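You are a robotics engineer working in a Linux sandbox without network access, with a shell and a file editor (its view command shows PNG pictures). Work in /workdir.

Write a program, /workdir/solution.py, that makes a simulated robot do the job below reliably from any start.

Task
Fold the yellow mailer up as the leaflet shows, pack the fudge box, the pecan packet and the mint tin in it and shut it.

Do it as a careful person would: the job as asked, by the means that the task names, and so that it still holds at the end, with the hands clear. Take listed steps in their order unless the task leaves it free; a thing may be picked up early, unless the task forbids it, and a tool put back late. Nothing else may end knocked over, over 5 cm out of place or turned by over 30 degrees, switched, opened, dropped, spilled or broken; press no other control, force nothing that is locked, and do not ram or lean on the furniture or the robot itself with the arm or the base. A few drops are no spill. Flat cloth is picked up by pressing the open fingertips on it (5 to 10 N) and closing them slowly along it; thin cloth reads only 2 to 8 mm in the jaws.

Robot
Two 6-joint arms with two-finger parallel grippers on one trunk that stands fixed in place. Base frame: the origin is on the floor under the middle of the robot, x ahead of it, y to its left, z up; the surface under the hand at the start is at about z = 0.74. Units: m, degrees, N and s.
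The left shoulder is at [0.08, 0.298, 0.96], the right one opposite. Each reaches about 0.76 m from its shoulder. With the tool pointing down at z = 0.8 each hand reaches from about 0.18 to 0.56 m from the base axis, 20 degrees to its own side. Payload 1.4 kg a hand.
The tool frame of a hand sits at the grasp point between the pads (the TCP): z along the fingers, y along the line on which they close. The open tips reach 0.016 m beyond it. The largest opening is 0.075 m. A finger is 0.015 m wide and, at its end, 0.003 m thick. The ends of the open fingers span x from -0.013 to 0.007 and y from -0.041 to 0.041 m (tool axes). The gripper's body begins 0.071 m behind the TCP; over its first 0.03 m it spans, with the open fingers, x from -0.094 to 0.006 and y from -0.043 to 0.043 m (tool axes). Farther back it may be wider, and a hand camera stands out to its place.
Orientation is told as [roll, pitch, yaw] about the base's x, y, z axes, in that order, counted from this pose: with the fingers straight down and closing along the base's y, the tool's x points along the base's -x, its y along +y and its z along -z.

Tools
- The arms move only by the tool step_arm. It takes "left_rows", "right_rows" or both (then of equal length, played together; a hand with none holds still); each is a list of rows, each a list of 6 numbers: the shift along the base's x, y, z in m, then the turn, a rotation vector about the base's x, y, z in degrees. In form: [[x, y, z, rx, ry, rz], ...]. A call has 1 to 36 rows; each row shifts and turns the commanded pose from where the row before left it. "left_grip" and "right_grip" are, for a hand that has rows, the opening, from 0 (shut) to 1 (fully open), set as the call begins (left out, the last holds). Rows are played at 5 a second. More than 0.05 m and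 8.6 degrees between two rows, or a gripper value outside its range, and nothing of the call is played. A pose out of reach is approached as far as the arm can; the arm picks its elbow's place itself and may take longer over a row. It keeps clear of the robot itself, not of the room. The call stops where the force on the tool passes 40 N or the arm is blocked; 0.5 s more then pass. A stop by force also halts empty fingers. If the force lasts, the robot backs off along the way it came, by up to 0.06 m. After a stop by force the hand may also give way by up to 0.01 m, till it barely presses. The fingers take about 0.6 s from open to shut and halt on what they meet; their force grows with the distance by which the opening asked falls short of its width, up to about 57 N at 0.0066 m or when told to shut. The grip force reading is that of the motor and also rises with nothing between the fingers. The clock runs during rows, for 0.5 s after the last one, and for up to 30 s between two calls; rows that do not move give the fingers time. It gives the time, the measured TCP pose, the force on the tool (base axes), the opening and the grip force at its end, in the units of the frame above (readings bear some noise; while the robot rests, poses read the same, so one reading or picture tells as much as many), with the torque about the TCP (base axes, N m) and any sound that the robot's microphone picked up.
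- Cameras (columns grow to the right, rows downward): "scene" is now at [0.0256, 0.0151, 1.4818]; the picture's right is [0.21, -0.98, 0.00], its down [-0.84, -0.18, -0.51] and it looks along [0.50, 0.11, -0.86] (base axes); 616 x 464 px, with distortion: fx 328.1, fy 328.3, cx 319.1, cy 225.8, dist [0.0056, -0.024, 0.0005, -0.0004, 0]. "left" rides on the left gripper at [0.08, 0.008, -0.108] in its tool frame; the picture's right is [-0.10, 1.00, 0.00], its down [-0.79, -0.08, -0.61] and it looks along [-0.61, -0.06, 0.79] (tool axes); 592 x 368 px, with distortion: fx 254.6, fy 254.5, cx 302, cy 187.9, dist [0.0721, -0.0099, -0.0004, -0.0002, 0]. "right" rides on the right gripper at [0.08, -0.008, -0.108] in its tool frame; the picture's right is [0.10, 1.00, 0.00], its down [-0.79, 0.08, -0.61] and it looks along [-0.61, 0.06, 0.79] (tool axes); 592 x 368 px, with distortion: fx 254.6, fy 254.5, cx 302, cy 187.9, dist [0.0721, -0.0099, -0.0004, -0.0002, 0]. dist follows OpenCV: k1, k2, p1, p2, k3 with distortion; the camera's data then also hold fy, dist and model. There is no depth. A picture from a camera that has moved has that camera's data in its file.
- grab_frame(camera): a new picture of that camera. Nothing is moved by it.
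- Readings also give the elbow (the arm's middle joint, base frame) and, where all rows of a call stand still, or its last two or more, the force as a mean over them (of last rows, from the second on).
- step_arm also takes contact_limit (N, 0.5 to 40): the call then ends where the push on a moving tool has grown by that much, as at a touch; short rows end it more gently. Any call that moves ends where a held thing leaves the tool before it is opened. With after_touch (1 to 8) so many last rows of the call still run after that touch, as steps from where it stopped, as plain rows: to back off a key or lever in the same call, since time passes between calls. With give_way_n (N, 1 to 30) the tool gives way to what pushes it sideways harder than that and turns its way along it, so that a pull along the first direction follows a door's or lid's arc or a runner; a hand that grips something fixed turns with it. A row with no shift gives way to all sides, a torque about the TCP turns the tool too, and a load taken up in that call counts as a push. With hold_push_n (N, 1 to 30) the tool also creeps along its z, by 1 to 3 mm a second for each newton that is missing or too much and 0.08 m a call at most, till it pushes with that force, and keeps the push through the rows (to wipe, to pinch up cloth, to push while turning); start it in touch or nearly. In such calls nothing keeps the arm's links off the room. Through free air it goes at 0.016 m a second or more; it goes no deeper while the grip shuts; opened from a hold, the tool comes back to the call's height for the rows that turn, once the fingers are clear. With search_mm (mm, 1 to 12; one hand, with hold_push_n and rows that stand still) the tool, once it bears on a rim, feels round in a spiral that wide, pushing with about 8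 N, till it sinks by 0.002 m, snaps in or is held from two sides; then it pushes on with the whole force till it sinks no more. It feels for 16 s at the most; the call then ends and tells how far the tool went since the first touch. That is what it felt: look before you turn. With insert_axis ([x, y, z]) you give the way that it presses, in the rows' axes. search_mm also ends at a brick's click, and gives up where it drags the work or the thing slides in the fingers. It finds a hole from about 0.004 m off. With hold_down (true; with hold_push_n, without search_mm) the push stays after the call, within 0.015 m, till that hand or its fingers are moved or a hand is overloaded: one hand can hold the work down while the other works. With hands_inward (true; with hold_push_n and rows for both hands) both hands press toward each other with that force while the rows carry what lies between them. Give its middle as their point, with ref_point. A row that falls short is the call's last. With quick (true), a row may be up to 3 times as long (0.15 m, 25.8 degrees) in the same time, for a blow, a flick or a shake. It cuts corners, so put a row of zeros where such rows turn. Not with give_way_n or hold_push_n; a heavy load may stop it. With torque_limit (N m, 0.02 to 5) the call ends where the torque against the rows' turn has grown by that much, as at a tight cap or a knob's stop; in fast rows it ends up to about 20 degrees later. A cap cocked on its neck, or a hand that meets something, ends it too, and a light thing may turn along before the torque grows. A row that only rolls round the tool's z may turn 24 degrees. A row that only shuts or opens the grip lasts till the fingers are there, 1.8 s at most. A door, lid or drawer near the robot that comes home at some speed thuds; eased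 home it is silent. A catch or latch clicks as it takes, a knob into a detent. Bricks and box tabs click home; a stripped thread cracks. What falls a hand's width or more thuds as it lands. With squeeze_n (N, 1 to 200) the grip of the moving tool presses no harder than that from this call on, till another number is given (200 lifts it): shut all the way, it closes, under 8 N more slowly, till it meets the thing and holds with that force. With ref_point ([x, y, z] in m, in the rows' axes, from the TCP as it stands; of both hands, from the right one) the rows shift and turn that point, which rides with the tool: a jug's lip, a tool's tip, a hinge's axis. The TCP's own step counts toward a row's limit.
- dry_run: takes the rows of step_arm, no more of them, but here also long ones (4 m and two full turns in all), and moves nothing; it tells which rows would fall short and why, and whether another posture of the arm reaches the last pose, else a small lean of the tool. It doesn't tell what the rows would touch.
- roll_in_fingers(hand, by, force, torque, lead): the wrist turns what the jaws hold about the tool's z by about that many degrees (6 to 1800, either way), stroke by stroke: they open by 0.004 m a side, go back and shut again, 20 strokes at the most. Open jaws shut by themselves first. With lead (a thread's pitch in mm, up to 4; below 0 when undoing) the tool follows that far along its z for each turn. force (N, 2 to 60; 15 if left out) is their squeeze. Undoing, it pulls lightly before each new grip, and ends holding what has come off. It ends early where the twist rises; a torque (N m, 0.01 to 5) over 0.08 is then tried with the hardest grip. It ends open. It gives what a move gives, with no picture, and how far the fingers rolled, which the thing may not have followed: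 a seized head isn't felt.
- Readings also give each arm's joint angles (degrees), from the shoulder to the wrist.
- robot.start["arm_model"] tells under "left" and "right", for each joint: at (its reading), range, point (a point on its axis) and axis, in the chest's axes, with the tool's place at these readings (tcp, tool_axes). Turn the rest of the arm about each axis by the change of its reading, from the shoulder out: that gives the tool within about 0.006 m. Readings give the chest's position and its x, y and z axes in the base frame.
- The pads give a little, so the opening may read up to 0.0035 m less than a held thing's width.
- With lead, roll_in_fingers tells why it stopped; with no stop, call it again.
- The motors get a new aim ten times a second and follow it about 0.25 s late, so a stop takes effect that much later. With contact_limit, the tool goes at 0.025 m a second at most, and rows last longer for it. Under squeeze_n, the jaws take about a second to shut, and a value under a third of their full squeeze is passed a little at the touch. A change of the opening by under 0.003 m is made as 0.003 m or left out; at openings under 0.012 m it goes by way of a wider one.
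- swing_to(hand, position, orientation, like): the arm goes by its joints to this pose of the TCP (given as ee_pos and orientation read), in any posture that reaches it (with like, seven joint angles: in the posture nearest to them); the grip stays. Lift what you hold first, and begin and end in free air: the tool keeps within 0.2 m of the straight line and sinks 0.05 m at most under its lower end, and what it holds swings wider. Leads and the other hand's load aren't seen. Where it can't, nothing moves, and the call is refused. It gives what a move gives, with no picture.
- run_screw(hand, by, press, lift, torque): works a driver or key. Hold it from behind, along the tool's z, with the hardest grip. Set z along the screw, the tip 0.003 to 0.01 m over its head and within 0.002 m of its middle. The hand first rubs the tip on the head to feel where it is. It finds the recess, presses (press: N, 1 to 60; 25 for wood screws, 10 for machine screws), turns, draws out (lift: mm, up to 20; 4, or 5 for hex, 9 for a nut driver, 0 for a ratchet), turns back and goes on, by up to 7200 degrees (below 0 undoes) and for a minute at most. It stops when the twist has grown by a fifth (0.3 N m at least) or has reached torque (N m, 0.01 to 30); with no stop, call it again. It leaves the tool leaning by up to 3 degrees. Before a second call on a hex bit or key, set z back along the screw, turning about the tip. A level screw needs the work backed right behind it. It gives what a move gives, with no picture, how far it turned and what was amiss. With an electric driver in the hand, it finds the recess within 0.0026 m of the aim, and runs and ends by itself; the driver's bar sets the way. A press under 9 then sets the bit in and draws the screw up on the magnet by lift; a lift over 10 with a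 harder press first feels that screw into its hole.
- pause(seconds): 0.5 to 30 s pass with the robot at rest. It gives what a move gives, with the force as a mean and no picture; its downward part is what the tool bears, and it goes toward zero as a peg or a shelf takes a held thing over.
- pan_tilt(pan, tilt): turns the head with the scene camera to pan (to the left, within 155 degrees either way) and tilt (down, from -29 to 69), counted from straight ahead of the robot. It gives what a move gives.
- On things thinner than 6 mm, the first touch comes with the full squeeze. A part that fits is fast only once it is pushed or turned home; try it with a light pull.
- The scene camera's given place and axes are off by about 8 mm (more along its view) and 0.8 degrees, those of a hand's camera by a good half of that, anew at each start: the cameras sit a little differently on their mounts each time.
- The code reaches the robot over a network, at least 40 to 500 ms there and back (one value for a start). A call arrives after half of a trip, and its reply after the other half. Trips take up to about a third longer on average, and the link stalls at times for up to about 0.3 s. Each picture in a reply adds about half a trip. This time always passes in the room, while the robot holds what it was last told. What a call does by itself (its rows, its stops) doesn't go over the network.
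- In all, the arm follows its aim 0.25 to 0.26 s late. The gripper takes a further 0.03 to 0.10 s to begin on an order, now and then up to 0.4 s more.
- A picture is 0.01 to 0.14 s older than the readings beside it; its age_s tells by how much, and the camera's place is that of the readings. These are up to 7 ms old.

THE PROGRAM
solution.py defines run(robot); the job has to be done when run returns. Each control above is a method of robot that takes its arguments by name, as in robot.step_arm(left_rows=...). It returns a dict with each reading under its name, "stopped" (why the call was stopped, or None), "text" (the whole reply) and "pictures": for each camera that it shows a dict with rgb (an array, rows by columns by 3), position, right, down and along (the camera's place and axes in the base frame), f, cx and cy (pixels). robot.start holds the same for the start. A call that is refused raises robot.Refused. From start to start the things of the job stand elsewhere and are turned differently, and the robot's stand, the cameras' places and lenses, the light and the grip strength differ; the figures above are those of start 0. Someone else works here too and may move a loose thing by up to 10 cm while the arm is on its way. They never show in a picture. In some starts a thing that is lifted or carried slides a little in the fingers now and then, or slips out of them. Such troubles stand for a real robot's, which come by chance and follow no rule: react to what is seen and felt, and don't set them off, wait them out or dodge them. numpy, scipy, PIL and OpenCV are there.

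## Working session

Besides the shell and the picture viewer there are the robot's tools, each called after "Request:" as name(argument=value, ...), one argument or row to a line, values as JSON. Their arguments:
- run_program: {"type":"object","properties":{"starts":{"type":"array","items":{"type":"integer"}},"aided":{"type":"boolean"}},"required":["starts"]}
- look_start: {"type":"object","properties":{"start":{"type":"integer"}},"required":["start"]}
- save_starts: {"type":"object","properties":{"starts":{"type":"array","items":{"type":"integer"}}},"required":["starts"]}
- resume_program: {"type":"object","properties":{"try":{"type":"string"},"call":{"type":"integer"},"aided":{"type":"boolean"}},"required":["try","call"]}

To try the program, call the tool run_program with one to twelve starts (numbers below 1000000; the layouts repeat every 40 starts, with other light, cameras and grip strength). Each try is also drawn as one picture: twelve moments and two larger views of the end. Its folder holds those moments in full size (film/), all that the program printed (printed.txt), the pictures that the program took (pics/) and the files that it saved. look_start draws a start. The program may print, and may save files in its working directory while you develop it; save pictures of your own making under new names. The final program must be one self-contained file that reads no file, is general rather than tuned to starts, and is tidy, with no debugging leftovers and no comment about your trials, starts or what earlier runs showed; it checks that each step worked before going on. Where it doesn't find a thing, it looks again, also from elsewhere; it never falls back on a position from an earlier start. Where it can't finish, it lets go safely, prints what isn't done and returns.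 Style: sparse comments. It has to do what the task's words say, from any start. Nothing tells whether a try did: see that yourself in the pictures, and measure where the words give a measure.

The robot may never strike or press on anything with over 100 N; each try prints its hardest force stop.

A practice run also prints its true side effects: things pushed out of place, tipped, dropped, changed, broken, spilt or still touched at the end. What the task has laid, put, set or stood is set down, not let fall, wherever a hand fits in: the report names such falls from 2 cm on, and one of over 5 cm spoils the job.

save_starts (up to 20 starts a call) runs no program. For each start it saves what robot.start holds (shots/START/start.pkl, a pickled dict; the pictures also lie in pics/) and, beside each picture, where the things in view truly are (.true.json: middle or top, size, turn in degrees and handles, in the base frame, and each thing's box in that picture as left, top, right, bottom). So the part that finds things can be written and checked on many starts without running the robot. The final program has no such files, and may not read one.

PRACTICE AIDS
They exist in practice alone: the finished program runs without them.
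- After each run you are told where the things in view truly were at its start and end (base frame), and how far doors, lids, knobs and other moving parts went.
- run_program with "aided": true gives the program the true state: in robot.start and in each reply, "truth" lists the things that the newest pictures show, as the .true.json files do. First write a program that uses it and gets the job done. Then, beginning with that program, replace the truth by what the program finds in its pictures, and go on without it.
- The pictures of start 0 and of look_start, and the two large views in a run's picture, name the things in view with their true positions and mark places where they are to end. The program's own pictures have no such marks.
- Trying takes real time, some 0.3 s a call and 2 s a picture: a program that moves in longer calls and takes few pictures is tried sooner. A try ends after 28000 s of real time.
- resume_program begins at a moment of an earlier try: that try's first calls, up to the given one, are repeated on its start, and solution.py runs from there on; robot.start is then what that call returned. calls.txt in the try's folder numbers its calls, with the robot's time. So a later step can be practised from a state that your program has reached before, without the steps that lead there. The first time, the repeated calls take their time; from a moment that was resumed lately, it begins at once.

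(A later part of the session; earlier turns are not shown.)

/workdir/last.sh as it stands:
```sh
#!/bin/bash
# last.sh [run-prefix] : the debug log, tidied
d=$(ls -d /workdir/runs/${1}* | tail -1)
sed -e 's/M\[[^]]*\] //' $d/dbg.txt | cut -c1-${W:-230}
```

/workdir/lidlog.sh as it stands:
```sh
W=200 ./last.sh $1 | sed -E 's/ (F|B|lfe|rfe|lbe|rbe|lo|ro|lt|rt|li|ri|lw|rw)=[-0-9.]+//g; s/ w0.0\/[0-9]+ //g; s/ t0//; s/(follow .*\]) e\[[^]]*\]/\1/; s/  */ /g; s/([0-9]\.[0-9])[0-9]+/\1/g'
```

```bash
cd /workdir && W=220 ./last.sh 104_start25 | sed -n 4,60p | grep -v "^  File\|^    \|~~~"; ./lidlog.sh 104_start17 | grep -A12 "STEP fold_wings" | cut -c1-200;  ./lidlog.sh 104_start17 | grep -A6 "STEP shut" | cut -c1-200
```

```text
[37] see q0.98 err(-0.0,0.1,0.0) moved 0/0  | y-116 t0 
[38] item mint tin 1.41 [ 0.715 -0.276] 50 err[3. 2.] 0 tilt 0
[38] item pecan packet 1.67 [0.707 0.124] 92 err[-1.  1.] 4 tilt 0
[38] item fudge box 1.95 [0.573 0.354] 102 err[-3. -2.] 2 tilt 0
[41] raked r[127 299 11] e[4 -4 -6] F[0 3 0] w0.0/38  | y-116 t0 
[44] item mint tin 1.53 [ 0.611 -0.289] 52 err[3. 2.] 2 tilt 0
[48] item mint tin 2.13 [ 0.614 -0.287] 230 err[6. 4.] 0 tilt 0
[50] grip r[157 255 13] e[1 -4 -4] F[2 -3 1] w43.7/11  | y-116 t0 
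[53] set r[262 210 11] e[-4 2 -4] F[0 -1 7] w43.7/11  | y-116 t0 
[59] raked l[-256 118 12] e[-1 -7 -7] F[0 2 0] w0.0/42  | y-116 t0 
[62] item pecan packet 1.72 [0.618 0.172] 88 err[-3.  1.] 1 tilt 0
[65] raked l[-266 5 9] e[0 -7 -4] F[1 3 0] w0.0/42  | y-107 t0 
[68] item pecan packet 1.83 [0.536 0.224] 88 err[-3. -1.] 2 tilt 0
[72] item pecan packet 2.56 [0.535 0.23 ] 268 err[-4.  5.] 2 tilt 0
[74] grip l[-275 -42 4] e[0 1 2] F[1 0 2] w49.1/14  | y-107 t0 
[77] set l[-378 -178 4] e[1 2 0] F[-1 0 3] w49.1/13  | y-107 t0 
[80] 155s STEP raise_wall front
[80] 155s lead [22.    0.04] [   0.36    0.05 -127.37] left left front ear 0 -1
[83] see q0.98 err(0.2,1.0,0.4) moved 19/9  | y-107 t0 
[85] see q0.98 err(0.2,0.6,0.6) moved 19/10  | y-107 t0 
[85] 164s TROUBLE raise_wall the mailer has moved lead>take>span>near>approach
[87] see q0.98 err(0.1,0.6,0.6) moved 0/0  | y-107 t0 
[87] 165s STEP raise_wall front
[87] 165s lead [22.    1.18] [   0.36    0.05 -129.53] left left front ear 0 -1
[90] see q0.95 err(-1.9,1.1,0.7) moved 2/0  | y-107 t0 
[95] caught r[-111 -86 9] e[1 4 -8] F[-2 0 13] w53.0/9  | y-107 t0 
[96] rolled r[-97 -85 18] e[-5 3 3] F[-3 1 7] w36.7/0  | y-107 t0 lfe=8 
[102] caught r[-114 -84 9] e[4 2 -9] F[-1 0 13] w49.5/9  | y-107 t0 lfe=8 
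  <103> stops so far: 1 stopped in row 13 (right hand): the arm was blocked (hand on something outside); the commanded pose is now the measured one
[103] 198s TROUBLE raise_wall stopped in row 13 (right hand): the arm was blocked (hand on something outside); the commanded pose is now the measured one lead>take>span>move>play
  <104> stops so far: 1
  <105> stops so far: 1
  <106> stops so far: 1
  <107> stops so far: 1
[108] see q0.98 err(-0.6,0.6,0.7) moved 2/0  | y-107 t0 
[108] 206s STEP raise_wall front
[108] 206s lead [22.    1.36] [   0.36    0.05 -129.46] left left front ear 0 -1
  <109> stops so far: 1
  <110> stops so far: 1
[111] see q0.96 err(-2.7,1.1,0.9) moved 2/0  | y-107 t0 lfe=25 
  <112> stops so far: 1
  <113> stops so far: 1
  <114> stops so far: 1
  <115> stops so far: 1
  <116> stops so far: 1
[116] caught r[-110 -85 9] e[0 3 -8] F[0 0 10] w48.8/6  | y-107 t0 lfe=25 
  <117> stops so far: 1
[117] rolled r[-100 -84 21] e[0 2 -1] F[0 0 10] w38.6/6  | y-107 t0 lfe=74 
  <118> stops so far: 1
  <119> stops so far: 1
  <120> stops so far: 1
[120] caught r[-107 -86 8] e[-3 4 -8] F[1 -2 13] w35.5/3  | y-107 t0 lfe=41 
  <121> stops so far: 2 stopped in row 14 (right hand): the arm was blocked (hand on something outside); the commanded pose is now the measured one
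[121] 235s TROUBLE raise_wall stopped in row 14 (right hand): the arm was blocked (hand on something outside); the commanded pose is now the measured one lead>take>span>move>play
Traceback (most recent call last):
[438] 853s STEP fold_wings
[440] see q0.9 err(-1.5,0.8,-0.4) moved 0/0 | y-90 
[444] pinched l[-120 55 133] e[0 1 0] F[-2 0 4] w2.0/54 r[122 54 132] e[-2 2 2] F[1 0 4] w2.0/54 | y-90 L=-2 
[445] folded l[-104 23 134] e[0 2 0] F[-1 1 2] w2.0/54 r[106 25 133] e[-1 1 1] F[1 2 3] w2.0/54 | y-90 L=-2 
[446] folded l[-70 12 131] e[0 6 6] F[-1 1 -1] w20.2/1 r[79 18 133] e[1 0 1] F[3 -1 1] w2.0/53 | y-89 L=-1 
[447] folded l[-68 -30 78] e[-2 9 16] F[-3 1 1] w20.2/0 r[78 -19 90] e[2 2 2] F[1 0 2] w2.0/54 | y-89 L=40 
[452] on l[-23 11 123] e[3 -5 1] F[-1 4 1]r[81 -20 90] e[-1 2 2] F[0 0 3] w2.0/54 | y-90 L=40 
[455] down l[-22 -13 75] e[2 -7 -2] F[-1 0 8] | y-89 L=88 
[458] see q0.8 err(-0.2,0.6,-0.1) moved 1/1 lw~88 rw~88 L~97 | y-89 
[458] wings | y-89 
[458] 904s STEP shut
[462] planted l[29 85 7] e[1 2 -4] F[-1 0 17] | y-88 L=61 
[466] bent l[30 81 5] e[0 6 -2] F[-1 2 18]r[-7 -88 41] e[-5 9 7] F[4 -11 9] | y-105 L=60 
[458] 904s STEP shut
[462] planted l[29 85 7] e[1 2 -4] F[-1 0 17] | y-88 L=61 
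[466] bent l[30 81 5] e[0 6 -2] F[-1 2 18]r[-7 -88 41] e[-5 9 7] F[4 -11 9] | y-105 L=60 
[472] 940s lid 59.6 11.1 [-38.6 -11.3 0. ] -11.9 0.9
[472] looked | y-104 L=60 
[472] 940s TROUBLE shut the box has moved see_lid
 <473> stops so far: 1 stopped in row 4 (left hand): the arm was blocked (hand on something outside); the commanded pose is now the measured one
```

```bash
cd /workdir && cat tmp/raw.py; python3 tmp/raw.py 104_start25 right 100 103 | cut -c1-330;  python3 tmp/raw.py 104_start25 right 116 121 | cut -c1-330; python3 tmp/raw.py 104_start17 left 472 473 | cut -c1-330; grep -h "blocked" runs/*/dbg.txt | cut -c1-140 | sort | uniq | head -30
```

```text
import sys; sys.path.insert(0,'/workdir')
from dbg import *
from job import *
run,h,a0,a1=sys.argv[1:5]
for e in readlog(run):
    if e['name']=='state' or not int(a0)<=e['n']<=int(a1): continue
    r=e['d']['reply']; a=e['d']['arm'][h]
    ex=' '.join(l for l in r['text'].split('\n') if not l.startswith(('time','left_','right_','chest','head','left joints','right joints')))
    print(e['n'],e['name'],len(e['args'].get(h+'_rows',[])),'cmd',np.round(a.command[0]*1e3),'pos',np.round(np.array(r[h+'_ee_pos'])*1e3),'F',r[h+'_force'],'dR',np.round(np.degrees(rotvec(a.command[1]@a.pose(r)[1].T)),1),ex[:int(sys.argv[5]) if len(sys.argv)>5 else 300],r['stopped'] or '')
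100 step_arm 7 cmd [355.  51. 707.] pos [381.  78. 762.] F [-0.7, -1.6, 16.3] dR [-5.8  5.1  0.3]  
101 step_arm 4 cmd [371.  76. 706.] pos [382.  83. 758.] F [-3.0, -6.2, 15.2] dR [-2.5  1.6 -1.1]  
102 step_arm 8 cmd [375.  73. 717.] pos [383.  84. 758.] F [0.1, 0.8, 13.4] dR [-2.6  1.8 -0.3]  
103 step_arm 13 cmd [332.  13. 705.] pos [379.  65. 771.] F [-1.0, -0.3, 3.4] dR [-12.8  11.   -0.3] stops so far: 1 stopped in row 13 (right hand): the arm was blocked (hand on something outside); the commanded pose is now the measured one stopped in row 13 (right hand): the arm was blocked (hand on something outside); the comm
116 step_arm 8 cmd [372.  70. 718.] pos [380.  79. 758.] F [0.0, 0.1, 10.5] dR [-1.9  1.8 -0.7] stops so far: 1 
117 step_arm 13 cmd [330.  11. 704.] pos [375.  60. 766.] F [0.2, 0.1, 10.1] dR [-11.3  10.5  -0.6] stops so far: 1 
118 step_arm 3 cmd [343.  26. 720.] pos [375.  68. 772.] F [-0.3, 0.1, 10.4] dR [-12.    7.3  -1. ] stops so far: 1 
119 step_arm 9 cmd [369.  73. 707.] pos [380.  89. 757.] F [-1.8, -1.6, 13.3] dR [-3.7  2.6 -1.3] stops so far: 1 
120 step_arm 8 cmd [372.  70. 718.] pos [378.  77. 758.] F [-1.9, -1.0, 12.7] dR [-0.9  1.7 -1.2] stops so far: 1 
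121 step_arm 14 cmd [325.   3. 694.] pos [374.  60. 766.] F [-1.1, -1.6, 4.0] dR [-14.4  11.6  -0.5] stops so far: 2 stopped in row 14 (right hand): the arm was blocked (hand on something outside); the commanded pose is now the measured one stopped in row 14 (right hand): the arm was blocked (hand on something outside); the comm
472 step_arm 0 cmd [461.  32. 667.] pos [523. -12. 753.] F [0.1, 1.3, 18.3] dR [12.  12.8  0.7]  
473 step_arm 4 cmd [459.  31. 671.] pos [539. -15. 758.] F [0.8, 0.8, 3.2] dR [12.8 16.9  0.4] stops so far: 1 stopped in row 4 (left hand): the arm was blocked (hand on something outside); the commanded pose is now the measured one stopped in row 4 (left hand): the arm was blocked (hand on something outside); the commanded pose
  <103> stops so far: 1 stopped in row 13 (right hand): the arm was blocked (hand on something outside); the commanded pose is now the measu
  <121> stops so far: 2 stopped in row 14 (right hand): the arm was blocked (hand on something outside); the commanded pose is now the measu
  <473> stops so far: 1 stopped in row 4 (left hand): the arm was blocked (hand on something outside); the commanded pose is now the measure
  <517> stops so far: 1 stopped in row 4 (left hand): the arm was blocked (hand on something outside); the commanded pose is now the measure
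[103] 198s TROUBLE raise_wall stopped in row 13 (right hand): the arm was blocked (hand on something outside); the commanded pose is now the
[121] 235s TROUBLE raise_wall stopped in row 14 (right hand): the arm was blocked (hand on something outside); the commanded pose is now the
[257] 550s TROUBLE fold_sides stopped in row 11 (left hand): the arm was blocked; the commanded pose is now the measured one seat>move>play
core.Trouble: stopped in row 11 (left hand): the arm was blocked; the commanded pose is now the measured one
core.Trouble: stopped in row 14 (right hand): the arm was blocked (hand on something outside); the commanded pose is now the measured one
core.Trouble: stopped in row 4 (left hand): the arm was blocked (hand on something outside); the commanded pose is now the measured one
```

```bash
cd /workdir && ls -la && wc -l core.py see.py sight.py steps.py pack.py job.py dbg.py fake.py full.py && cat core.py
```

```text
total 200
drwxr-xr-x   9 agent agent  4096 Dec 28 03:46 .
drwxr-xr-x  22 root  root   4096 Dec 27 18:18 ..
drwxr-xr-x   2 agent agent  4096 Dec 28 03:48 __pycache__
-rw-r--r--   1 agent agent 12874 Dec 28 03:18 core.py
-rw-r--r--   1 agent agent  6006 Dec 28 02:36 dbg.py
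-rw-r--r--   1 agent agent  6219 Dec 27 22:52 dev.py
-rw-r--r--   1 agent agent  4677 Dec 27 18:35 dev2.py
-rw-r--r--   1 agent agent  4031 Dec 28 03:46 fake.py
-rw-r--r--   1 agent agent   162 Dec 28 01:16 full.py
-rw-r--r--   1 agent agent  2333 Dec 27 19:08 geo.py
-rw-r--r--   1 agent agent 12083 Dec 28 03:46 job.py
-rw-r--r--   1 agent agent  1694 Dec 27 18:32 kin.py
-rwxr-xr-x   1 agent agent   156 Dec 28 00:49 last.sh
-rwxr-xr-x   1 agent agent   193 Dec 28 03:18 lidlog.sh
-rw-r--r--   1 agent agent  2728 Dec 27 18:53 model.py
-rw-r--r--   1 agent agent   628 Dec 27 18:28 mont.py
drwxr-xr-x   2 agent agent  4096 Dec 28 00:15 old
-rw-r--r--   1 agent agent  9317 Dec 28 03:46 pack.py
drwxr-xr-x   2 agent agent  4096 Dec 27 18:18 pics
drwxr-xr-x 119 agent agent  4096 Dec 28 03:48 runs
-rw-r--r--   1 agent agent 17407 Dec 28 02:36 see.py
drwxr-xr-x  42 agent agent  4096 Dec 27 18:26 shots
-rw-r--r--   1 agent agent  9012 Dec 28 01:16 sight.py
-rw-r--r--   1 agent agent   162 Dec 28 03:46 solution.py
drwxr-xr-x   3 agent agent  4096 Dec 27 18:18 start0
-rw-r--r--   1 agent agent 26435 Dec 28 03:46 steps.py
drwxr-xr-x   2 agent agent  4096 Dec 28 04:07 tmp
-rw-r--r--   1 agent agent  1347 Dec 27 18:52 vis0.py
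  290 core.py
  329 see.py
  173 sight.py
  540 steps.py
  191 pack.py
  226 job.py
   92 dbg.py
   64 fake.py
    6 full.py
 1911 total
import re
from contextlib import suppress

import cv2
import numpy as np
from scipy.spatial.transform import Rotation

LEFT, RIGHT = 'left', 'right'
HANDS = (LEFT, RIGHT)
OTHER = {LEFT: RIGHT, RIGHT: LEFT}
SIGN = {LEFT: -1, RIGHT: 1}
X, Y, Z = np.eye(3)
DOWN = np.diag([-1., 1., -1.])
TIP = np.array([-.002, 0, .016])
JOINTS = [0, 1, 3, 4, 5, 6]
FRICTION = np.radians([.28, 1.05, .82, .7, .7, .75])
STIFFNESS = np.array([80, 80, 80, 10, 10, 10.])


class Trouble(Exception):
    pass


class OutOfReach(Trouble):
    pass


class Moved(Trouble):
    pass


def cos(deg):
    return np.cos(np.radians(deg))


def sin(deg):
    return np.sin(np.radians(deg))


def wrap(deg, period=360):
    return (deg + period / 2) % period - period / 2


def unit(v):
    return np.asarray(v, float) / np.linalg.norm(v)


def rotation(v):
    return cv2.Rodrigues(np.asarray(v, float))[0]


def turn(axis, deg):
    return rotation(np.radians(deg) * np.asarray(axis, float))


def rotvec(R):
    v = np.array([R[2, 1] - R[1, 2], R[0, 2] - R[2, 0], R[1, 0] - R[0, 1]]) / 2
    s = np.linalg.norm(v)
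    return v if s < 1e-9 else v * np.arctan2(s, (np.trace(R) - 1) / 2) / s


class Chain:
    """An arm's kinematics; error holds its joints' offsets and the shift and turn of its shoulder."""

    def __init__(self, start, name, error=np.zeros(12)):
        model = start['arm_model'][name]
        chest = np.array(start['chest axes']).T
        C, shoulder = rotation(error[9:]) @ chest, np.array(model['point'][0])
        origin = start['chest position'] + chest @ shoulder + error[6:9]
        self.q0 = np.radians(np.array(model['at'])[JOINTS]) - error[:6]
        self.low, self.high = np.radians(np.array(model['range'])[JOINTS]).T
        self.points = (np.array(model['point'])[JOINTS] - shoulder) @ C.T + origin
        self.axes = [unit(C @ a) for a in np.array(model['axis'])[JOINTS]]
        self.R0 = Rotation.from_matrix(C @ np.array(model['tool_axes']).T).as_matrix()
        self.tip0 = C @ (model['tcp'] - shoulder) + origin + self.R0 @ TIP

    def forward(self, q):
        R, t, axes, points = np.eye(3), np.zeros(3), [], []
        for axis, point, angle in zip(self.axes, self.points, q - self.q0):
            axes.append(R @ axis)
            points.append(R @ point + t)
            R = R @ rotation(axis * angle)
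            t = points[-1] - R @ point
        tip = R @ self.tip0 + t
        return tip, R @ self.R0, np.array(axes), np.cross(axes, tip - points)

    def solve(self, tip, R, q, slack=0., weight=.2):
        low, high = self.low - slack, self.high + slack
        for _ in range(40):
            p, Rq, axes, levers = self.forward(q)
            error = np.r_[tip - p, weight * rotvec(R @ Rq.T)]
            J = np.hstack([levers, weight * axes])
            for _ in range(3):
                dq = np.linalg.solve(J @ J.T + 1e-5 * np.eye(6), J @ error)
                stuck = (q <= low) & (dq < 0) | (q >= high) & (dq > 0)
                if not stuck.any():
                    break
                J[stuck] = 0
            if error @ error < 1e-10 or np.abs(dq).max() < 1e-5:
                break
            q = np.clip(q + dq * min(1, .4 / np.abs(dq).max()), low, high)
        return q, np.linalg.norm(error)

    def nearly(self, tip, R, q):
        """A posture that reaches the point, with the hand turned a little otherwise where it has to be."""
        exact, error = self.solve(tip, R, q)
        if error > 5e-4:
            exact, error = self.solve(tip, R, q, -.02, .02)
        if error > .005:
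            raise OutOfReach(f'a hand cannot reach {np.round(tip, 3)}')
        return exact


class Arm:
    """One arm as its motors read and as it really stands, and the aim that it was last given."""

    def __init__(self, start, name):
        self.name = name
        self.read = self.real = Chain(start, name)
        self.rest(start)

    def rest(self, reply):
        self.command, self.q, self.drag, self.force = self.pose(reply), self.joints(reply), np.zeros(6), np.zeros(6)

    def pose(self, reply):
        R = Rotation.from_euler('xyz', reply[self.name + '_orientation'], degrees=True).as_matrix() @ DOWN
        return np.array(reply[self.name + '_ee_pos']), R

    def joints(self, reply):
        p, R = self.pose(reply)
        return self.read.solve(p + R @ TIP, R, np.radians(np.array(reply[self.name + '_joint angles'])[JOINTS]), .1)[0]

    def place(self, q=None):
        return self.real.forward(self.q if q is None else q)[:2]

    def posture(self, tip, R):
        for seed in (self.q, np.radians([0, 40, 80, 40, 90, 0]), np.radians([0, 40, 60, 40, 90 + 40 * SIGN[self.name], 0])):
            q, error = self.real.solve(tip, R, seed)
            if error < 5e-4:
                return q
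        raise OutOfReach(f'the {self.name} hand cannot reach {np.round(tip, 3)}')

    def room(self, q):
        """How far a posture is from the joints' ends in degrees, and from the robot's body in like measure."""
        tip, R = self.place(q)
        wrist, camera = tip - .2 * R[:, 2], tip + R @ [.083, 0, -.128]
        gaps = (max(tip[0] - .21, min(tip[0] - .1, abs(tip[1]) - .17)), max(wrist[0] - .185, abs(wrist[1]) - .45), max(camera[0] - .14, abs(camera[1]) - .42),
                max(camera[0] - .18, abs(camera[1]) - .2, camera[2] - .865), np.linalg.norm((wrist - self.real.points[0])[:2]) - .175)
        return min(np.degrees(np.r_[q - self.real.low, self.real.high - q, q[2] - .4, 1.1 + SIGN[self.name] * q[0]]).min(), 400 * min(gaps))

    def margin(self, poses):
        try:
            q, least = self.posture(*poses[0][:2]), 90
        except OutOfReach:
            return -1
        for pose in poses:
            q, error = self.real.solve(*pose[:2], q)
            least = min(least, self.room(q) if error < 5e-4 else -1)
        return least

    def aim(self, q, drag, force):
        """The TCP command that holds posture q against the joints' friction and pushes with this force."""
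        axes, levers = self.real.forward(q)[2:]
        J = np.hstack([levers, axes])
        q = q + FRICTION * drag + J @ force / STIFFNESS
        tip, R = self.read.forward(np.clip(q, self.read.low + .002, self.read.high - .002))[:2]
        return tip - R @ TIP, R


class Body:
    """Moves the fingertips along waypoints (tip, axes, force); None keeps what was."""

    def __init__(self, robot):
        self.robot = robot
        self.reply = robot.start
        self.loaded, self.sounds = False, ''
        self.arm = {h: Arm(robot.start, h) for h in HANDS}

    def call(self, name, **args):
        reply = getattr(self.robot, name)(**args)
        self.reply = {**self.reply, **reply}
        self.sounds += ''.join(re.findall('heard:.*', reply['text']))
        return self.reply

    def felt(self, hand):
        arm = self.arm[hand]
        return arm.place(arm.joints(self.reply))

    def tip(self, hand):
        return self.felt(hand)[0]

    def trace(self, hand, waypoints, step):
        arm = self.arm[hand]
        q, (tip, R), force, track = arm.q, arm.place(), arm.force, []
        for waypoint in waypoints:
            goal = [old if new is None else np.array(new, float) for new, old in zip(list(waypoint) + [None] * 2, (tip, R, force))]
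            swing, goal[2] = rotvec(goal[1] @ R.T), np.r_[goal[2], 0, 0, 0][:6]
            n = int(max(np.linalg.norm(goal[0] - tip) / step, np.linalg.norm(swing) / .1, np.linalg.norm(goal[2] - force) / 3) - .01) + 1
            for u in np.arange(1, n + 1) / n:
                q = arm.real.nearly(tip + u * (goal[0] - tip), rotation(u * swing) @ R, q)
                track.append((q, force + u * (goal[2] - force)))
            tip, R, force = goal
        return track

    def move(self, hand, *waypoints, step=.03, hold=0, **options):
        return self.play({hand: self.trace(hand, waypoints, step)}, hold, **{(f'{hand}_grip' if k == 'grip' else k): v for k, v in options.items()})

    def follow(self, hand, waypoints):
        """Leads the fingertips against a resistance: the aim runs ahead by what they have stayed behind."""
        lead = np.zeros(3)
        for tip, R, force in waypoints:
            self.move(hand, (tip + lead, R, force), step=.006)
            self.say('follow '+str(np.round(self.R.T@(tip-self.tip(hand))*1e3).astype(int)), hand)
            lead = np.clip(lead + .7 * (tip - self.tip(hand)), -.03, .03)

    def swing(self, hand, tip, R, shift=0):
        """The way to a pose, or to a place so far from it, by the joints, as a track."""
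        arm = self.arm[hand]
        goal = arm.real.nearly(tip + shift, R, arm.posture(tip, R))
        start, R0 = arm.place()
        n = int(max(np.abs(goal - arm.q).max() / .13, np.linalg.norm(tip + shift - start) / .04, np.linalg.norm(rotvec(R @ R0.T)) / .12)) + 1
        return [(arm.q + (goal - arm.q) * k / n, np.zeros(6)) for k in range(1, n + 1)]

    def glide(self, hand, tip, R):
        """Like a swing, but the fingertips keep to the straight line."""
        arm, track = self.arm[hand], self.swing(hand, tip, R)
        line = np.linspace(arm.place()[0], tip, len(track) + 1)[1:]
        return [(arm.real.nearly(point, arm.place(q)[1], q), force) for point, (q, force) in zip(line, track)]

    def play(self, tracks, hold=0, patience=3, **options):
        """Plays tracks of postures and pushes; tells whether they ran to their end without the touch that was asked for."""
        length = max(map(len, tracks.values())) + hold
        states = {h: [(self.arm[h].q, self.arm[h].drag, self.arm[h].force, self.arm[h].command)] for h in tracks}
        for i in range(length):
            new = {}
            for h, track in tracks.items():
                q, force = track[min(i, len(track) - 1)]
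                last = states[h][-1]
                drag = np.clip(last[1] + (q - last[0]) / np.radians(.15), -1, 1)
                p, R = self.arm[h].aim(q, drag, force)
                new[h] = q, drag, force, p - last[3][0], rotvec(R @ last[3][1].T)
            parts = int(max(max(np.linalg.norm(s[3]) / .049, np.linalg.norm(s[4]) / .146) for s in new.values())) + 1
            for h, (q, drag, force, shift, swing) in new.items():
                for _ in range(parts):
                    p, R = states[h][-1][3]
                    states[h].append((q, drag, force, (p + shift / parts, rotation(swing / parts) @ R)))
        count = len(next(iter(states.values()))) - 1
        for first in range(0, count, 36):
            last = min(first + 36, count)
            for h, track in states.items():
                poses = [s[3] for s in track[first:last + 1]]
                options[h + '_rows'] = [np.r_[b[0] - a[0], np.degrees(rotvec(b[1] @ a[1].T))].tolist() for a, b in zip(poses, poses[1:])]
                arm = self.arm[h]
                arm.q, arm.drag, arm.force, arm.command = track[last]
            text, stopped = map(self.call('step_arm', **options).get, ('text', 'stopped'))
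            slipped = re.search(r'row (\d+).*left the tool', text)
            if stopped or slipped:
                self.halted(tracks)
            paused = not self.loaded and slipped or not stopped and re.search(r'row (\d+):[^;]*; short by 0.0(0[0-4])? m and [0-4]\.', text)
            if paused and patience:
                done = min(first + int(paused[1]), count)
                for h, track in states.items():
                    arm = self.arm[h]
                    arm.q, arm.drag, arm.force, arm.command = *track[done][:3], arm.pose(self.reply) if slipped else track[done][3]
                return self.play({h: [(s[0], s[2]) for s in track[done:]] for h, track in states.items()}, 0, patience - 1, **options)
            if 'out of reach' in text:
                for h in tracks:
                    self.arm[h].rest(self.reply)
                raise Trouble('a move fell short')
            if stopped and 'contact_limit' not in options:
                raise Trouble(stopped)
            if stopped:
                return False
        return True

    def halted(self, moving):
        """A stop leaves the aims of both hands where the hands are; one that was holding takes its aim up again."""
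        for hand in moving:
            self.arm[hand].rest(self.reply)
        for hand in set(HANDS) - set(moving):
            self.arm[hand].command = self.arm[hand].pose(self.reply)
            if self.arm[hand].force.any():
                self.move(hand, (None,))

    def settle(self, hand):
        """Gives a hand in free air its aim anew, since stops and rows that fall a little short shift it."""
        p, R = self.arm[hand].command
        with suppress(self.robot.Refused):
            self.call('swing_to', hand=hand, position=p.tolist(), orientation=Rotation.from_matrix(R @ DOWN).as_euler('xyz', degrees=True).tolist(),
                      like=list(self.reply[hand + '_joint angles']))
```

```bash
cd /workdir && cat sight.py && cat full.py dbg.py
```

```text
from see import *

VANTAGES = (55, 90, 180, .13), (75, 150, 120, .1), (55, 135, 230, .11), (70, 110, 70, .11), (40, 80, 170, .14)


def apart(shape, t, yaw):
    """How far, in mm, the mailer's flaps lie from where that place and turn would have them."""
    return np.linalg.norm(shape.t - t) / MM + 2 * abs(wrap(shape.yaw - yaw))


def hand_axes(back, camera):
    """Tool axes from the direction fingertip to wrist and the side on which the camera is to be."""
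    z = -unit(back)
    x = unit(camera - z * (z @ camera))
    return np.array([x, np.cross(z, x), z]).T


def slope(elevation, azimuth):
    return np.array([cos(elevation) * cos(azimuth), cos(elevation) * sin(azimuth), sin(elevation)])


class Sight(Body):
    """Keeps the mailer's frame (t, R), and fits the arms and cameras to pictures of the flat blank."""

    def __init__(self, robot):
        super().__init__(robot)
        self.start = {key: robot.start[key] for key in ('arm_model', 'chest axes', 'chest position')}
        self.error = {h: np.zeros(18) for h in HANDS}
        self.scene_error, self.backdrop = (np.zeros(3), np.eye(3)), 0
        self.angles, self.doubts = dict.fromkeys(PANELS, 0.), {}

    def mount(self, hand, error):
        """A hand camera's place and axes, seen from the fingertips."""
        s = -SIGN[hand]
        along = unit([-.609, -.06 * s, .791])
        right = unit(np.cross([-.787, -.078 * s, -.612], along))
        return [.08, .0078 * s, -.1083] - TIP + error[12:15], rotation(error[15:]) @ np.array([right, np.cross(along, right), along]).T

    def look(self, camera):
        return self.view(camera, self.call('grab_frame', camera=camera)['pictures'][camera])

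    def view(self, camera, picture):
        view = View(picture)
        if camera == 'scene':
            view.p, view.R = view.p + self.scene_error[0], self.scene_error[1] @ view.R
            view.hidden |= self.backdrop
            for hand in HANDS:
                (tip, R), elbow = self.felt(hand), np.array(self.reply[hand + '_elbow'])
                view.hide_hand(tip, R, self.reply[hand + '_grip_width'], 4)
                for limb in ((self.arm[hand].real.points[0], elbow, .075), (elbow, tip + R @ [-.04, 0, -.25], .07), (tip + R @ [-.04, 0, -.13], tip + R @ [-.06, 0, -.22], .08),
                             (tip + R @ [0, 0, -.128], tip + R @ [.083, 0, -.128], .028)):
                    view.hide_limb(*limb)
            return view
        arm = self.arm[camera]
        place, axes = self.mount(camera, np.zeros(18))
        view.q = arm.read.solve(view.p - view.R @ axes.T @ place, view.R @ axes.T, arm.joints(self.reply), .1)[0]
        view.tip, view.tool = arm.place(view.q)
        place, axes = self.mount(camera, self.error[camera])
        view.p, view.R = view.tip + view.tool @ place, view.tool @ axes
        return view

    def note_backdrop(self, view, leaflet):
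        """Keeps which pixels tell nothing of the mailer: the robot's chest, and yellow things beyond the work."""
        x, y = np.meshgrid(*map(np.arange, view.hidden.shape[::-1]))
        ground = view.on_plane(np.stack([x, y], -1), TABLE).reshape(*x.shape, 3)
        beyond = ((ground - leaflet[0]) @ unit(np.cross(leaflet[1] - leaflet[0], Z)) > .008) | (abs(ground[..., 1]) > .58)
        self.backdrop = cv2.dilate(np.uint8(beyond & (view.share > .33)), np.ones((5, 5))) | (ground[..., 0] < .21)

    def away(self, *hands):
        self.play({h: self.swing(h, np.array([.25, -SIGN[h] * .45, 1.]), turn(Y, -20) @ DOWN) for h in hands or HANDS})

    def vantage(self, hand, target, back, camera, distance):
        """A pose from which the hand's camera sees the target past the fingertips."""
        R = hand_axes(back, camera)
        tip = target - distance * R @ unit([-.082, 0, .124])
        return tip, R

    def shoot(self, hand):
        view, width = self.look(hand), self.reply[hand + '_grip_width']
        corners = [np.array([.0065, s * (width / 2 + .001), 0]) for s in ((-1, 1) if width > .01 else (0,))]
        tips = [(corner, view.apex(view.project(view.tip + view.tool @ corner))) for corner in corners]
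        view.hide_hand(view.tip, view.tool, width)
        t, yaw, _ = find_blank(view, self.t, 48, self.yaw() + np.arange(-8, 9, 2))
        R = turn(Z, yaw)
        if place_camera(view, t, R) >= 80:
            return dict(hand=hand, q=view.q, p=R.T @ (view.p - t), R=R.T @ view.R, lens=(view.K, view.dist), tips=[tip for tip in tips if tip[1] is not None])

    def yaw(self):
        return np.degrees(np.arctan2(self.R[1, 0], self.R[0, 0]))

    def adjust(self, shots, seen_from_above):
        """Fits the arms' errors and the blank's place to the hand cameras' shots."""
        spread = np.r_[[.035] * 6, [.003] * 3, [.009] * 3, [.007] * 3, [.008] * 3]
        lens = View.__new__(View)

        def unpack(x):
            return dict(zip(HANDS, x[:36].reshape(2, 18) * spread)), seen_from_above.t + np.r_[.02 * x[36:38], 0], turn(Z, seen_from_above.yaw + 3 * x[38])

        def residuals(x):
            errors, t, R = unpack(x)
            chains, parts = {h: Chain(self.start, h, errors[h][:12]) for h in HANDS}, [x / 1.5]
            for shot in shots:
                tip, tool = chains[shot['hand']].forward(shot['q'])[:2]
                (lens.p, lens.R), (lens.K, lens.dist) = self.mount(shot['hand'], errors[shot['hand']]), shot['lens']
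                seen = R @ shot['R'] @ lens.R.T
                parts += [(t + R @ shot['p'] - seen @ lens.p - tip) / .002, rotvec(seen @ tool.T) / .008]
                parts += [(lens.project(corner) - pixel) / .7 for corner, pixel in shot['tips']]
            return np.concatenate(parts)
        self.error, self.t, self.R = unpack(least_squares(residuals, np.zeros(39), 5))
        for h in HANDS:
            self.arm[h].real = Chain(self.start, h, self.error[h][:12])

    def survey(self):
        """Finds the flat blank and the leaflet from above, then fits both arms and all cameras to the blank."""
        self.away()
        scene = self.look('scene')
        t, yaw, share = find_blank(scene, (.42, 0), 320, range(0, 360, 4))
        if share < .65:
            raise Trouble('the flat mailer is not in sight')
        self.find_leaflet(scene)
        blank, shots = Shape(scene, t, yaw, self.angles).fitted(self.angles, {}), []
        self.t, self.R = blank.t, turn(Z, blank.yaw)
        for hand in HANDS:
            s = -SIGN[hand]
            for elevation, azimuth, camera, distance in VANTAGES:
                for pull in (0, .04, .08, .12):
                    target = self.t + self.R @ [0, .02, 0] + pull * unit((self.arm[hand].real.points[0] - self.t) * [1, 1, 0])
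                    try:
                        self.play({hand: self.swing(hand, *self.vantage(hand, target, slope(elevation, s * azimuth), slope(0, s * camera), distance))}, 3, **{hand + '_grip': 1})
                    except OutOfReach:
                        continue
                    shot = self.shoot(hand)
                    if apart(find_mailer(self.look('scene'), blank.t, blank.yaw, self.angles, {})[0], blank.t, blank.yaw) > 12:
                        raise Moved('the mailer has moved')
                    if shot:
                        shots.append(shot)
                        self.adjust(shots, blank)
                    break
            self.away(hand)
            if sum(shot['hand'] == hand for shot in shots) < 2:
                raise Trouble(f'the {hand} camera does not see the mailer')
        scene = self.look('scene')
        if apart(find_mailer(scene, blank.t, blank.yaw, self.angles, {})[0], blank.t, blank.yaw) > 4:
            raise Moved('the mailer has moved')
        place_camera(scene, self.t, self.R, (.01, .025))
        self.scene_error = scene.p - scene.told[0], scene.R @ scene.told[1].T
        self.find_leaflet(scene)

    def find_leaflet(self, scene):
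        score, foot = find_leaflet(scene)
        if score < .8:
            raise Trouble('the leaflet is not in sight')
        self.foot, self.leaflet, self.edge = foot, foot[:, 0].min(), foot[:, 0].mean() - .46
        self.note_backdrop(scene, foot)

    def expect(self, panel, angle, doubt=3):
        self.angles[panel], self.doubts[panel] = angle, doubt

    def glance(self):
        shape, share = find_mailer(self.look('scene'), self.t, self.yaw(), self.angles, self.doubts)
        self.seen(shape, share)
        if share < .6:
            raise Trouble('the mailer does not look as it should')
        return shape

    def locate(self):
        """Finds the mailer and the angles of its doubtful panels from above; tells how far it is from where it was thought to be."""
        shape = self.glance()
        moved = apart(shape, self.t, self.yaw())
        self.t, self.R = shape.t, turn(Z, shape.yaw)
        self.angles.update({name: shape.angles[name] for name, doubt in self.doubts.items() if doubt > 5})
        self.doubts = {name: min(doubt, 10) for name, doubt in self.doubts.items()}
        return moved
import sys; sys.path.insert(0,'/workdir')
from dbg import *
from job import *
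class B(Dbg,Job): pass
def run(robot):
    b=B(robot); b.dinit(); b.guarded(b.work)
import sys,pickle,glob,os,time,traceback,datetime
from core import *
from dev import tsum,SH
np.set_printoptions(precision=4,suppress=True,linewidth=200)
def readlog(d):
    f=open(sorted(glob.glob(f'/workdir/runs/{d}*/log.pkl'))[0],'rb'); o=[]
    while True:
        try: o.append(pickle.load(f))
        except Exception: return o
_out=[None]
import builtins
def print(*a,**k):
    builtins.print(*a,file=_out[0] or sys.stdout,flush=True)
class Dbg:
    def dinit(s,resume=None):
        s.n=0; s.log=open('log.pkl','wb'); s.fake=type(s.robot).__name__=='Fake'; s.digest=[]; s.wall0=datetime.datetime.now()
        if not s.fake: _out[0]=open('dbg.txt','w')
        if isinstance(resume,list):
            def gap(r):
                e=[e for e in readlog(r[0]) if e['n']<=r[1]][-1]['d']
                return np.abs(np.array(e['start']['chest position'])-s.robot.start['chest position']).sum()*1e3+sum(np.abs(np.array(e['reply'][h+'_ee_pos'])-s.robot.start[h+'_ee_pos']).sum()*1e3 for h in HANDS)+abs(e['reply']['time']-s.robot.start['time'])/20
            resume=min(resume,key=gap); print('resumed',resume)
        if resume:
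            L=readlog(resume[0]); last=[e for e in L if e['n']<=resume[1] and e['name']!='state' or e['n']==resume[1] and len(resume)>2 and e['args']==resume[2]][-1]
            last=[e for e in L if e['n']<=resume[1]][-1] if len(resume)==2 else last
            pickle.dump(last,s.log)
            s.__dict__.update(last['d']); s.n=resume[1]; s.digest=[]
            b=glob.glob(f'/workdir/runs/{resume[0]}*/backdrop.pkl')
            if b: s.backdrop=pickle.load(open(b[0],'rb')); pickle.dump(s.backdrop,open('backdrop.pkl','wb'))
            if s.fake:
                for h in HANDS: s.robot.c[h]=list(s.arm[h].command); s.robot.q[h]=s.arm[h].q
    def dump(s,name='state',a=None):
        d={k:v for k,v in s.__dict__.items() if k not in('robot','log','n','fake','backdrop','digest','wall0') and not callable(v)}; d['reply']={k:v for k,v in s.reply.items() if k not in('pictures','arm_model')}
        pickle.dump(dict(n=s.n,name=name,args=a,d=d),s.log); s.log.flush()
    def call(s,name,**a):
        r=super().call(name,**a); s.n+=1
        s.dump(name,a)
        if name=='grab_frame' and not s.fake:
            p=r['pictures'][a['camera']]; pickle.dump(p,open(f"p{s.n:03d}_{a['camera']}.pkl",'wb'))
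        ex=' '.join(l for l in r['text'].split('\n') if not l.startswith(('time','left_','right_','chest','head','left joints','right joints')))
        ex=re.sub(r'stops so far: \d+, the hardest at \d+ N','',ex)
        if ex.strip() and name!='grab_frame': print(f'  <{s.n}>',ex[:200])
        return r
    def say(s,tag,*hs):
        o=f'[{s.n}] {tag} '
        for h in hs:
            t=s.tip(h); e=s.arm[h].place()[0]-t; F=np.array(s.reply[h+'_force'])
            if hasattr(s,'R'): t,e,F=s.R.T@(t-s.t),s.R.T@e,s.R.T@F
            o+=f'{h[0]}{np.round(t*1e3).astype(int)} e{np.round(e*1e3).astype(int)} F{np.round(F).astype(int)} w{s.reply[h+"_grip_width"]*1e3:.1f}/{s.reply[h+"_gripper_force"]:.0f} '.replace('  ',' ').replace('  ',' ').replace('[ ','[')
        print(o,'|',tsum(s.reply)); s.dump()
    def truthpose(s):
        for t in s.reply.get('truth',[]):
            if t['name']=='yellow mailer': return np.array([*t['centre'][:2],.74]),turn(Z,t['yaw'])
    def surveyed(s):
        s.gauge=(np.zeros(3),np.eye(3))
        if s.truthpose(): t,R=s.truthpose(); G=s.R@R.T; s.gauge=(s.t-G@t,G); s.note('SURVEY gauge',(s.t-t)*1e3,np.degrees(rotvec(G))[2:],'foot',s.foot[:,:2].ravel())
        pickle.dump(s.backdrop,open('backdrop.pkl','wb'))
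    def note(s,*a):
        o=f"[{s.n}] {s.reply.get('time',0):.0f}s "+' '.join(str(np.round(np.array(x,float),2) if isinstance(x,(tuple,np.ndarray)) else x) for x in a); print(o); s.dump('state',str(a[0]))
        if a[0] in('TROUBLE','END'): s.digest.append(o+' | '+tsum(s.reply))
    def seen(s,shape,share):
        o=f'[{s.n}] see q{share:.2f} '
        if s.truthpose() and hasattr(s,'gauge'):
            t,R=s.truthpose(); t,R=s.gauge[0]+s.gauge[1]@t,s.gauge[1]@R
            e=R.T@(shape.t-t)*1e3; a=wrap(shape.yaw-np.degrees(np.arctan2(R[1,0],R[0,0]))); o+=f'err({e[0]:.1f},{e[1]:.1f},{a:.1f}) '
            if np.linalg.norm(e)+2*abs(a)>9: s.digest.append(o)
        o+=f'moved {np.linalg.norm(shape.t-s.t)*1e3:.0f}/{wrap(shape.yaw-s.yaw()):.0f} '+' '.join(f'{SHORT[n]}~{shape.angles[n]:.0f}' for n,d in s.doubts.items() if d>5)
        print(o,'|',tsum(s.reply))
    def seen_item(s,name,score,middle,yaw):
        o=f'[{s.n}] item {name} {score:.2f} {middle[:2].round(3)} {yaw:.0f}'
        for t in s.reply.get('truth',[]):
            if t['name']==name: o+=f" err{np.round((middle-s.gauge[0]-s.gauge[1]@t['centre'])[:2]*1e3)} {wrap(yaw-t['yaw'],180):.0f} tilt {t['tilt']}"
        print(o)
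    def guarded(s,f,*a):
        try: f(*a)
        except Exception as e:
            traceback.print_exc(file=_out[0] or sys.stdout,limit=-3); s.digest.append(f'[{s.n}] FAILED {e!r}')
        s.note('END',s.wall0.strftime('%H:%M:%S'),datetime.datetime.now().strftime('%H:%M:%S'))
        builtins.print('DIGEST\n'+'\n'.join(x[:170] for x in s.digest[-8:]))
NAMES={'front wall':'front','back wall':'back','lid':'lid','tuck flap':'flap'}
for h in HANDS: NAMES.update({f'{h} front ear':f'{h} front ear',f'{h} back ear':f'{h} back ear',f'{h} outer wall':f'{h} wall',f'{h} wall top':f'{h} rim',f'{h} inner wall':f'{h} liner',f'{h} lid wing':f'{h} wing'})
SHORT={v:SH[k] for k,v in NAMES.items()}
def where(s): return '>'.join(f.name for f in traceback.extract_tb(sys.exc_info()[2])[2:])
Dbg.where=where
def rest_of_work(s,first):
    real=s.insist; on=[False]
    def insist(step,*a,**k):
        on[0]|=(step.__name__,*a)[:len(first.split())]==tuple(first.split())
        if on[0]: return real(step,*a,**k)
    s.insist=insist; s.surveyed=lambda:None; call=s.call; s.call=lambda n,**k: call(n,**k) if n!='pan_tilt' else None
    s.work(); del s.insist,s.surveyed,s.call
Dbg.rest_of_work=rest_of_work
```

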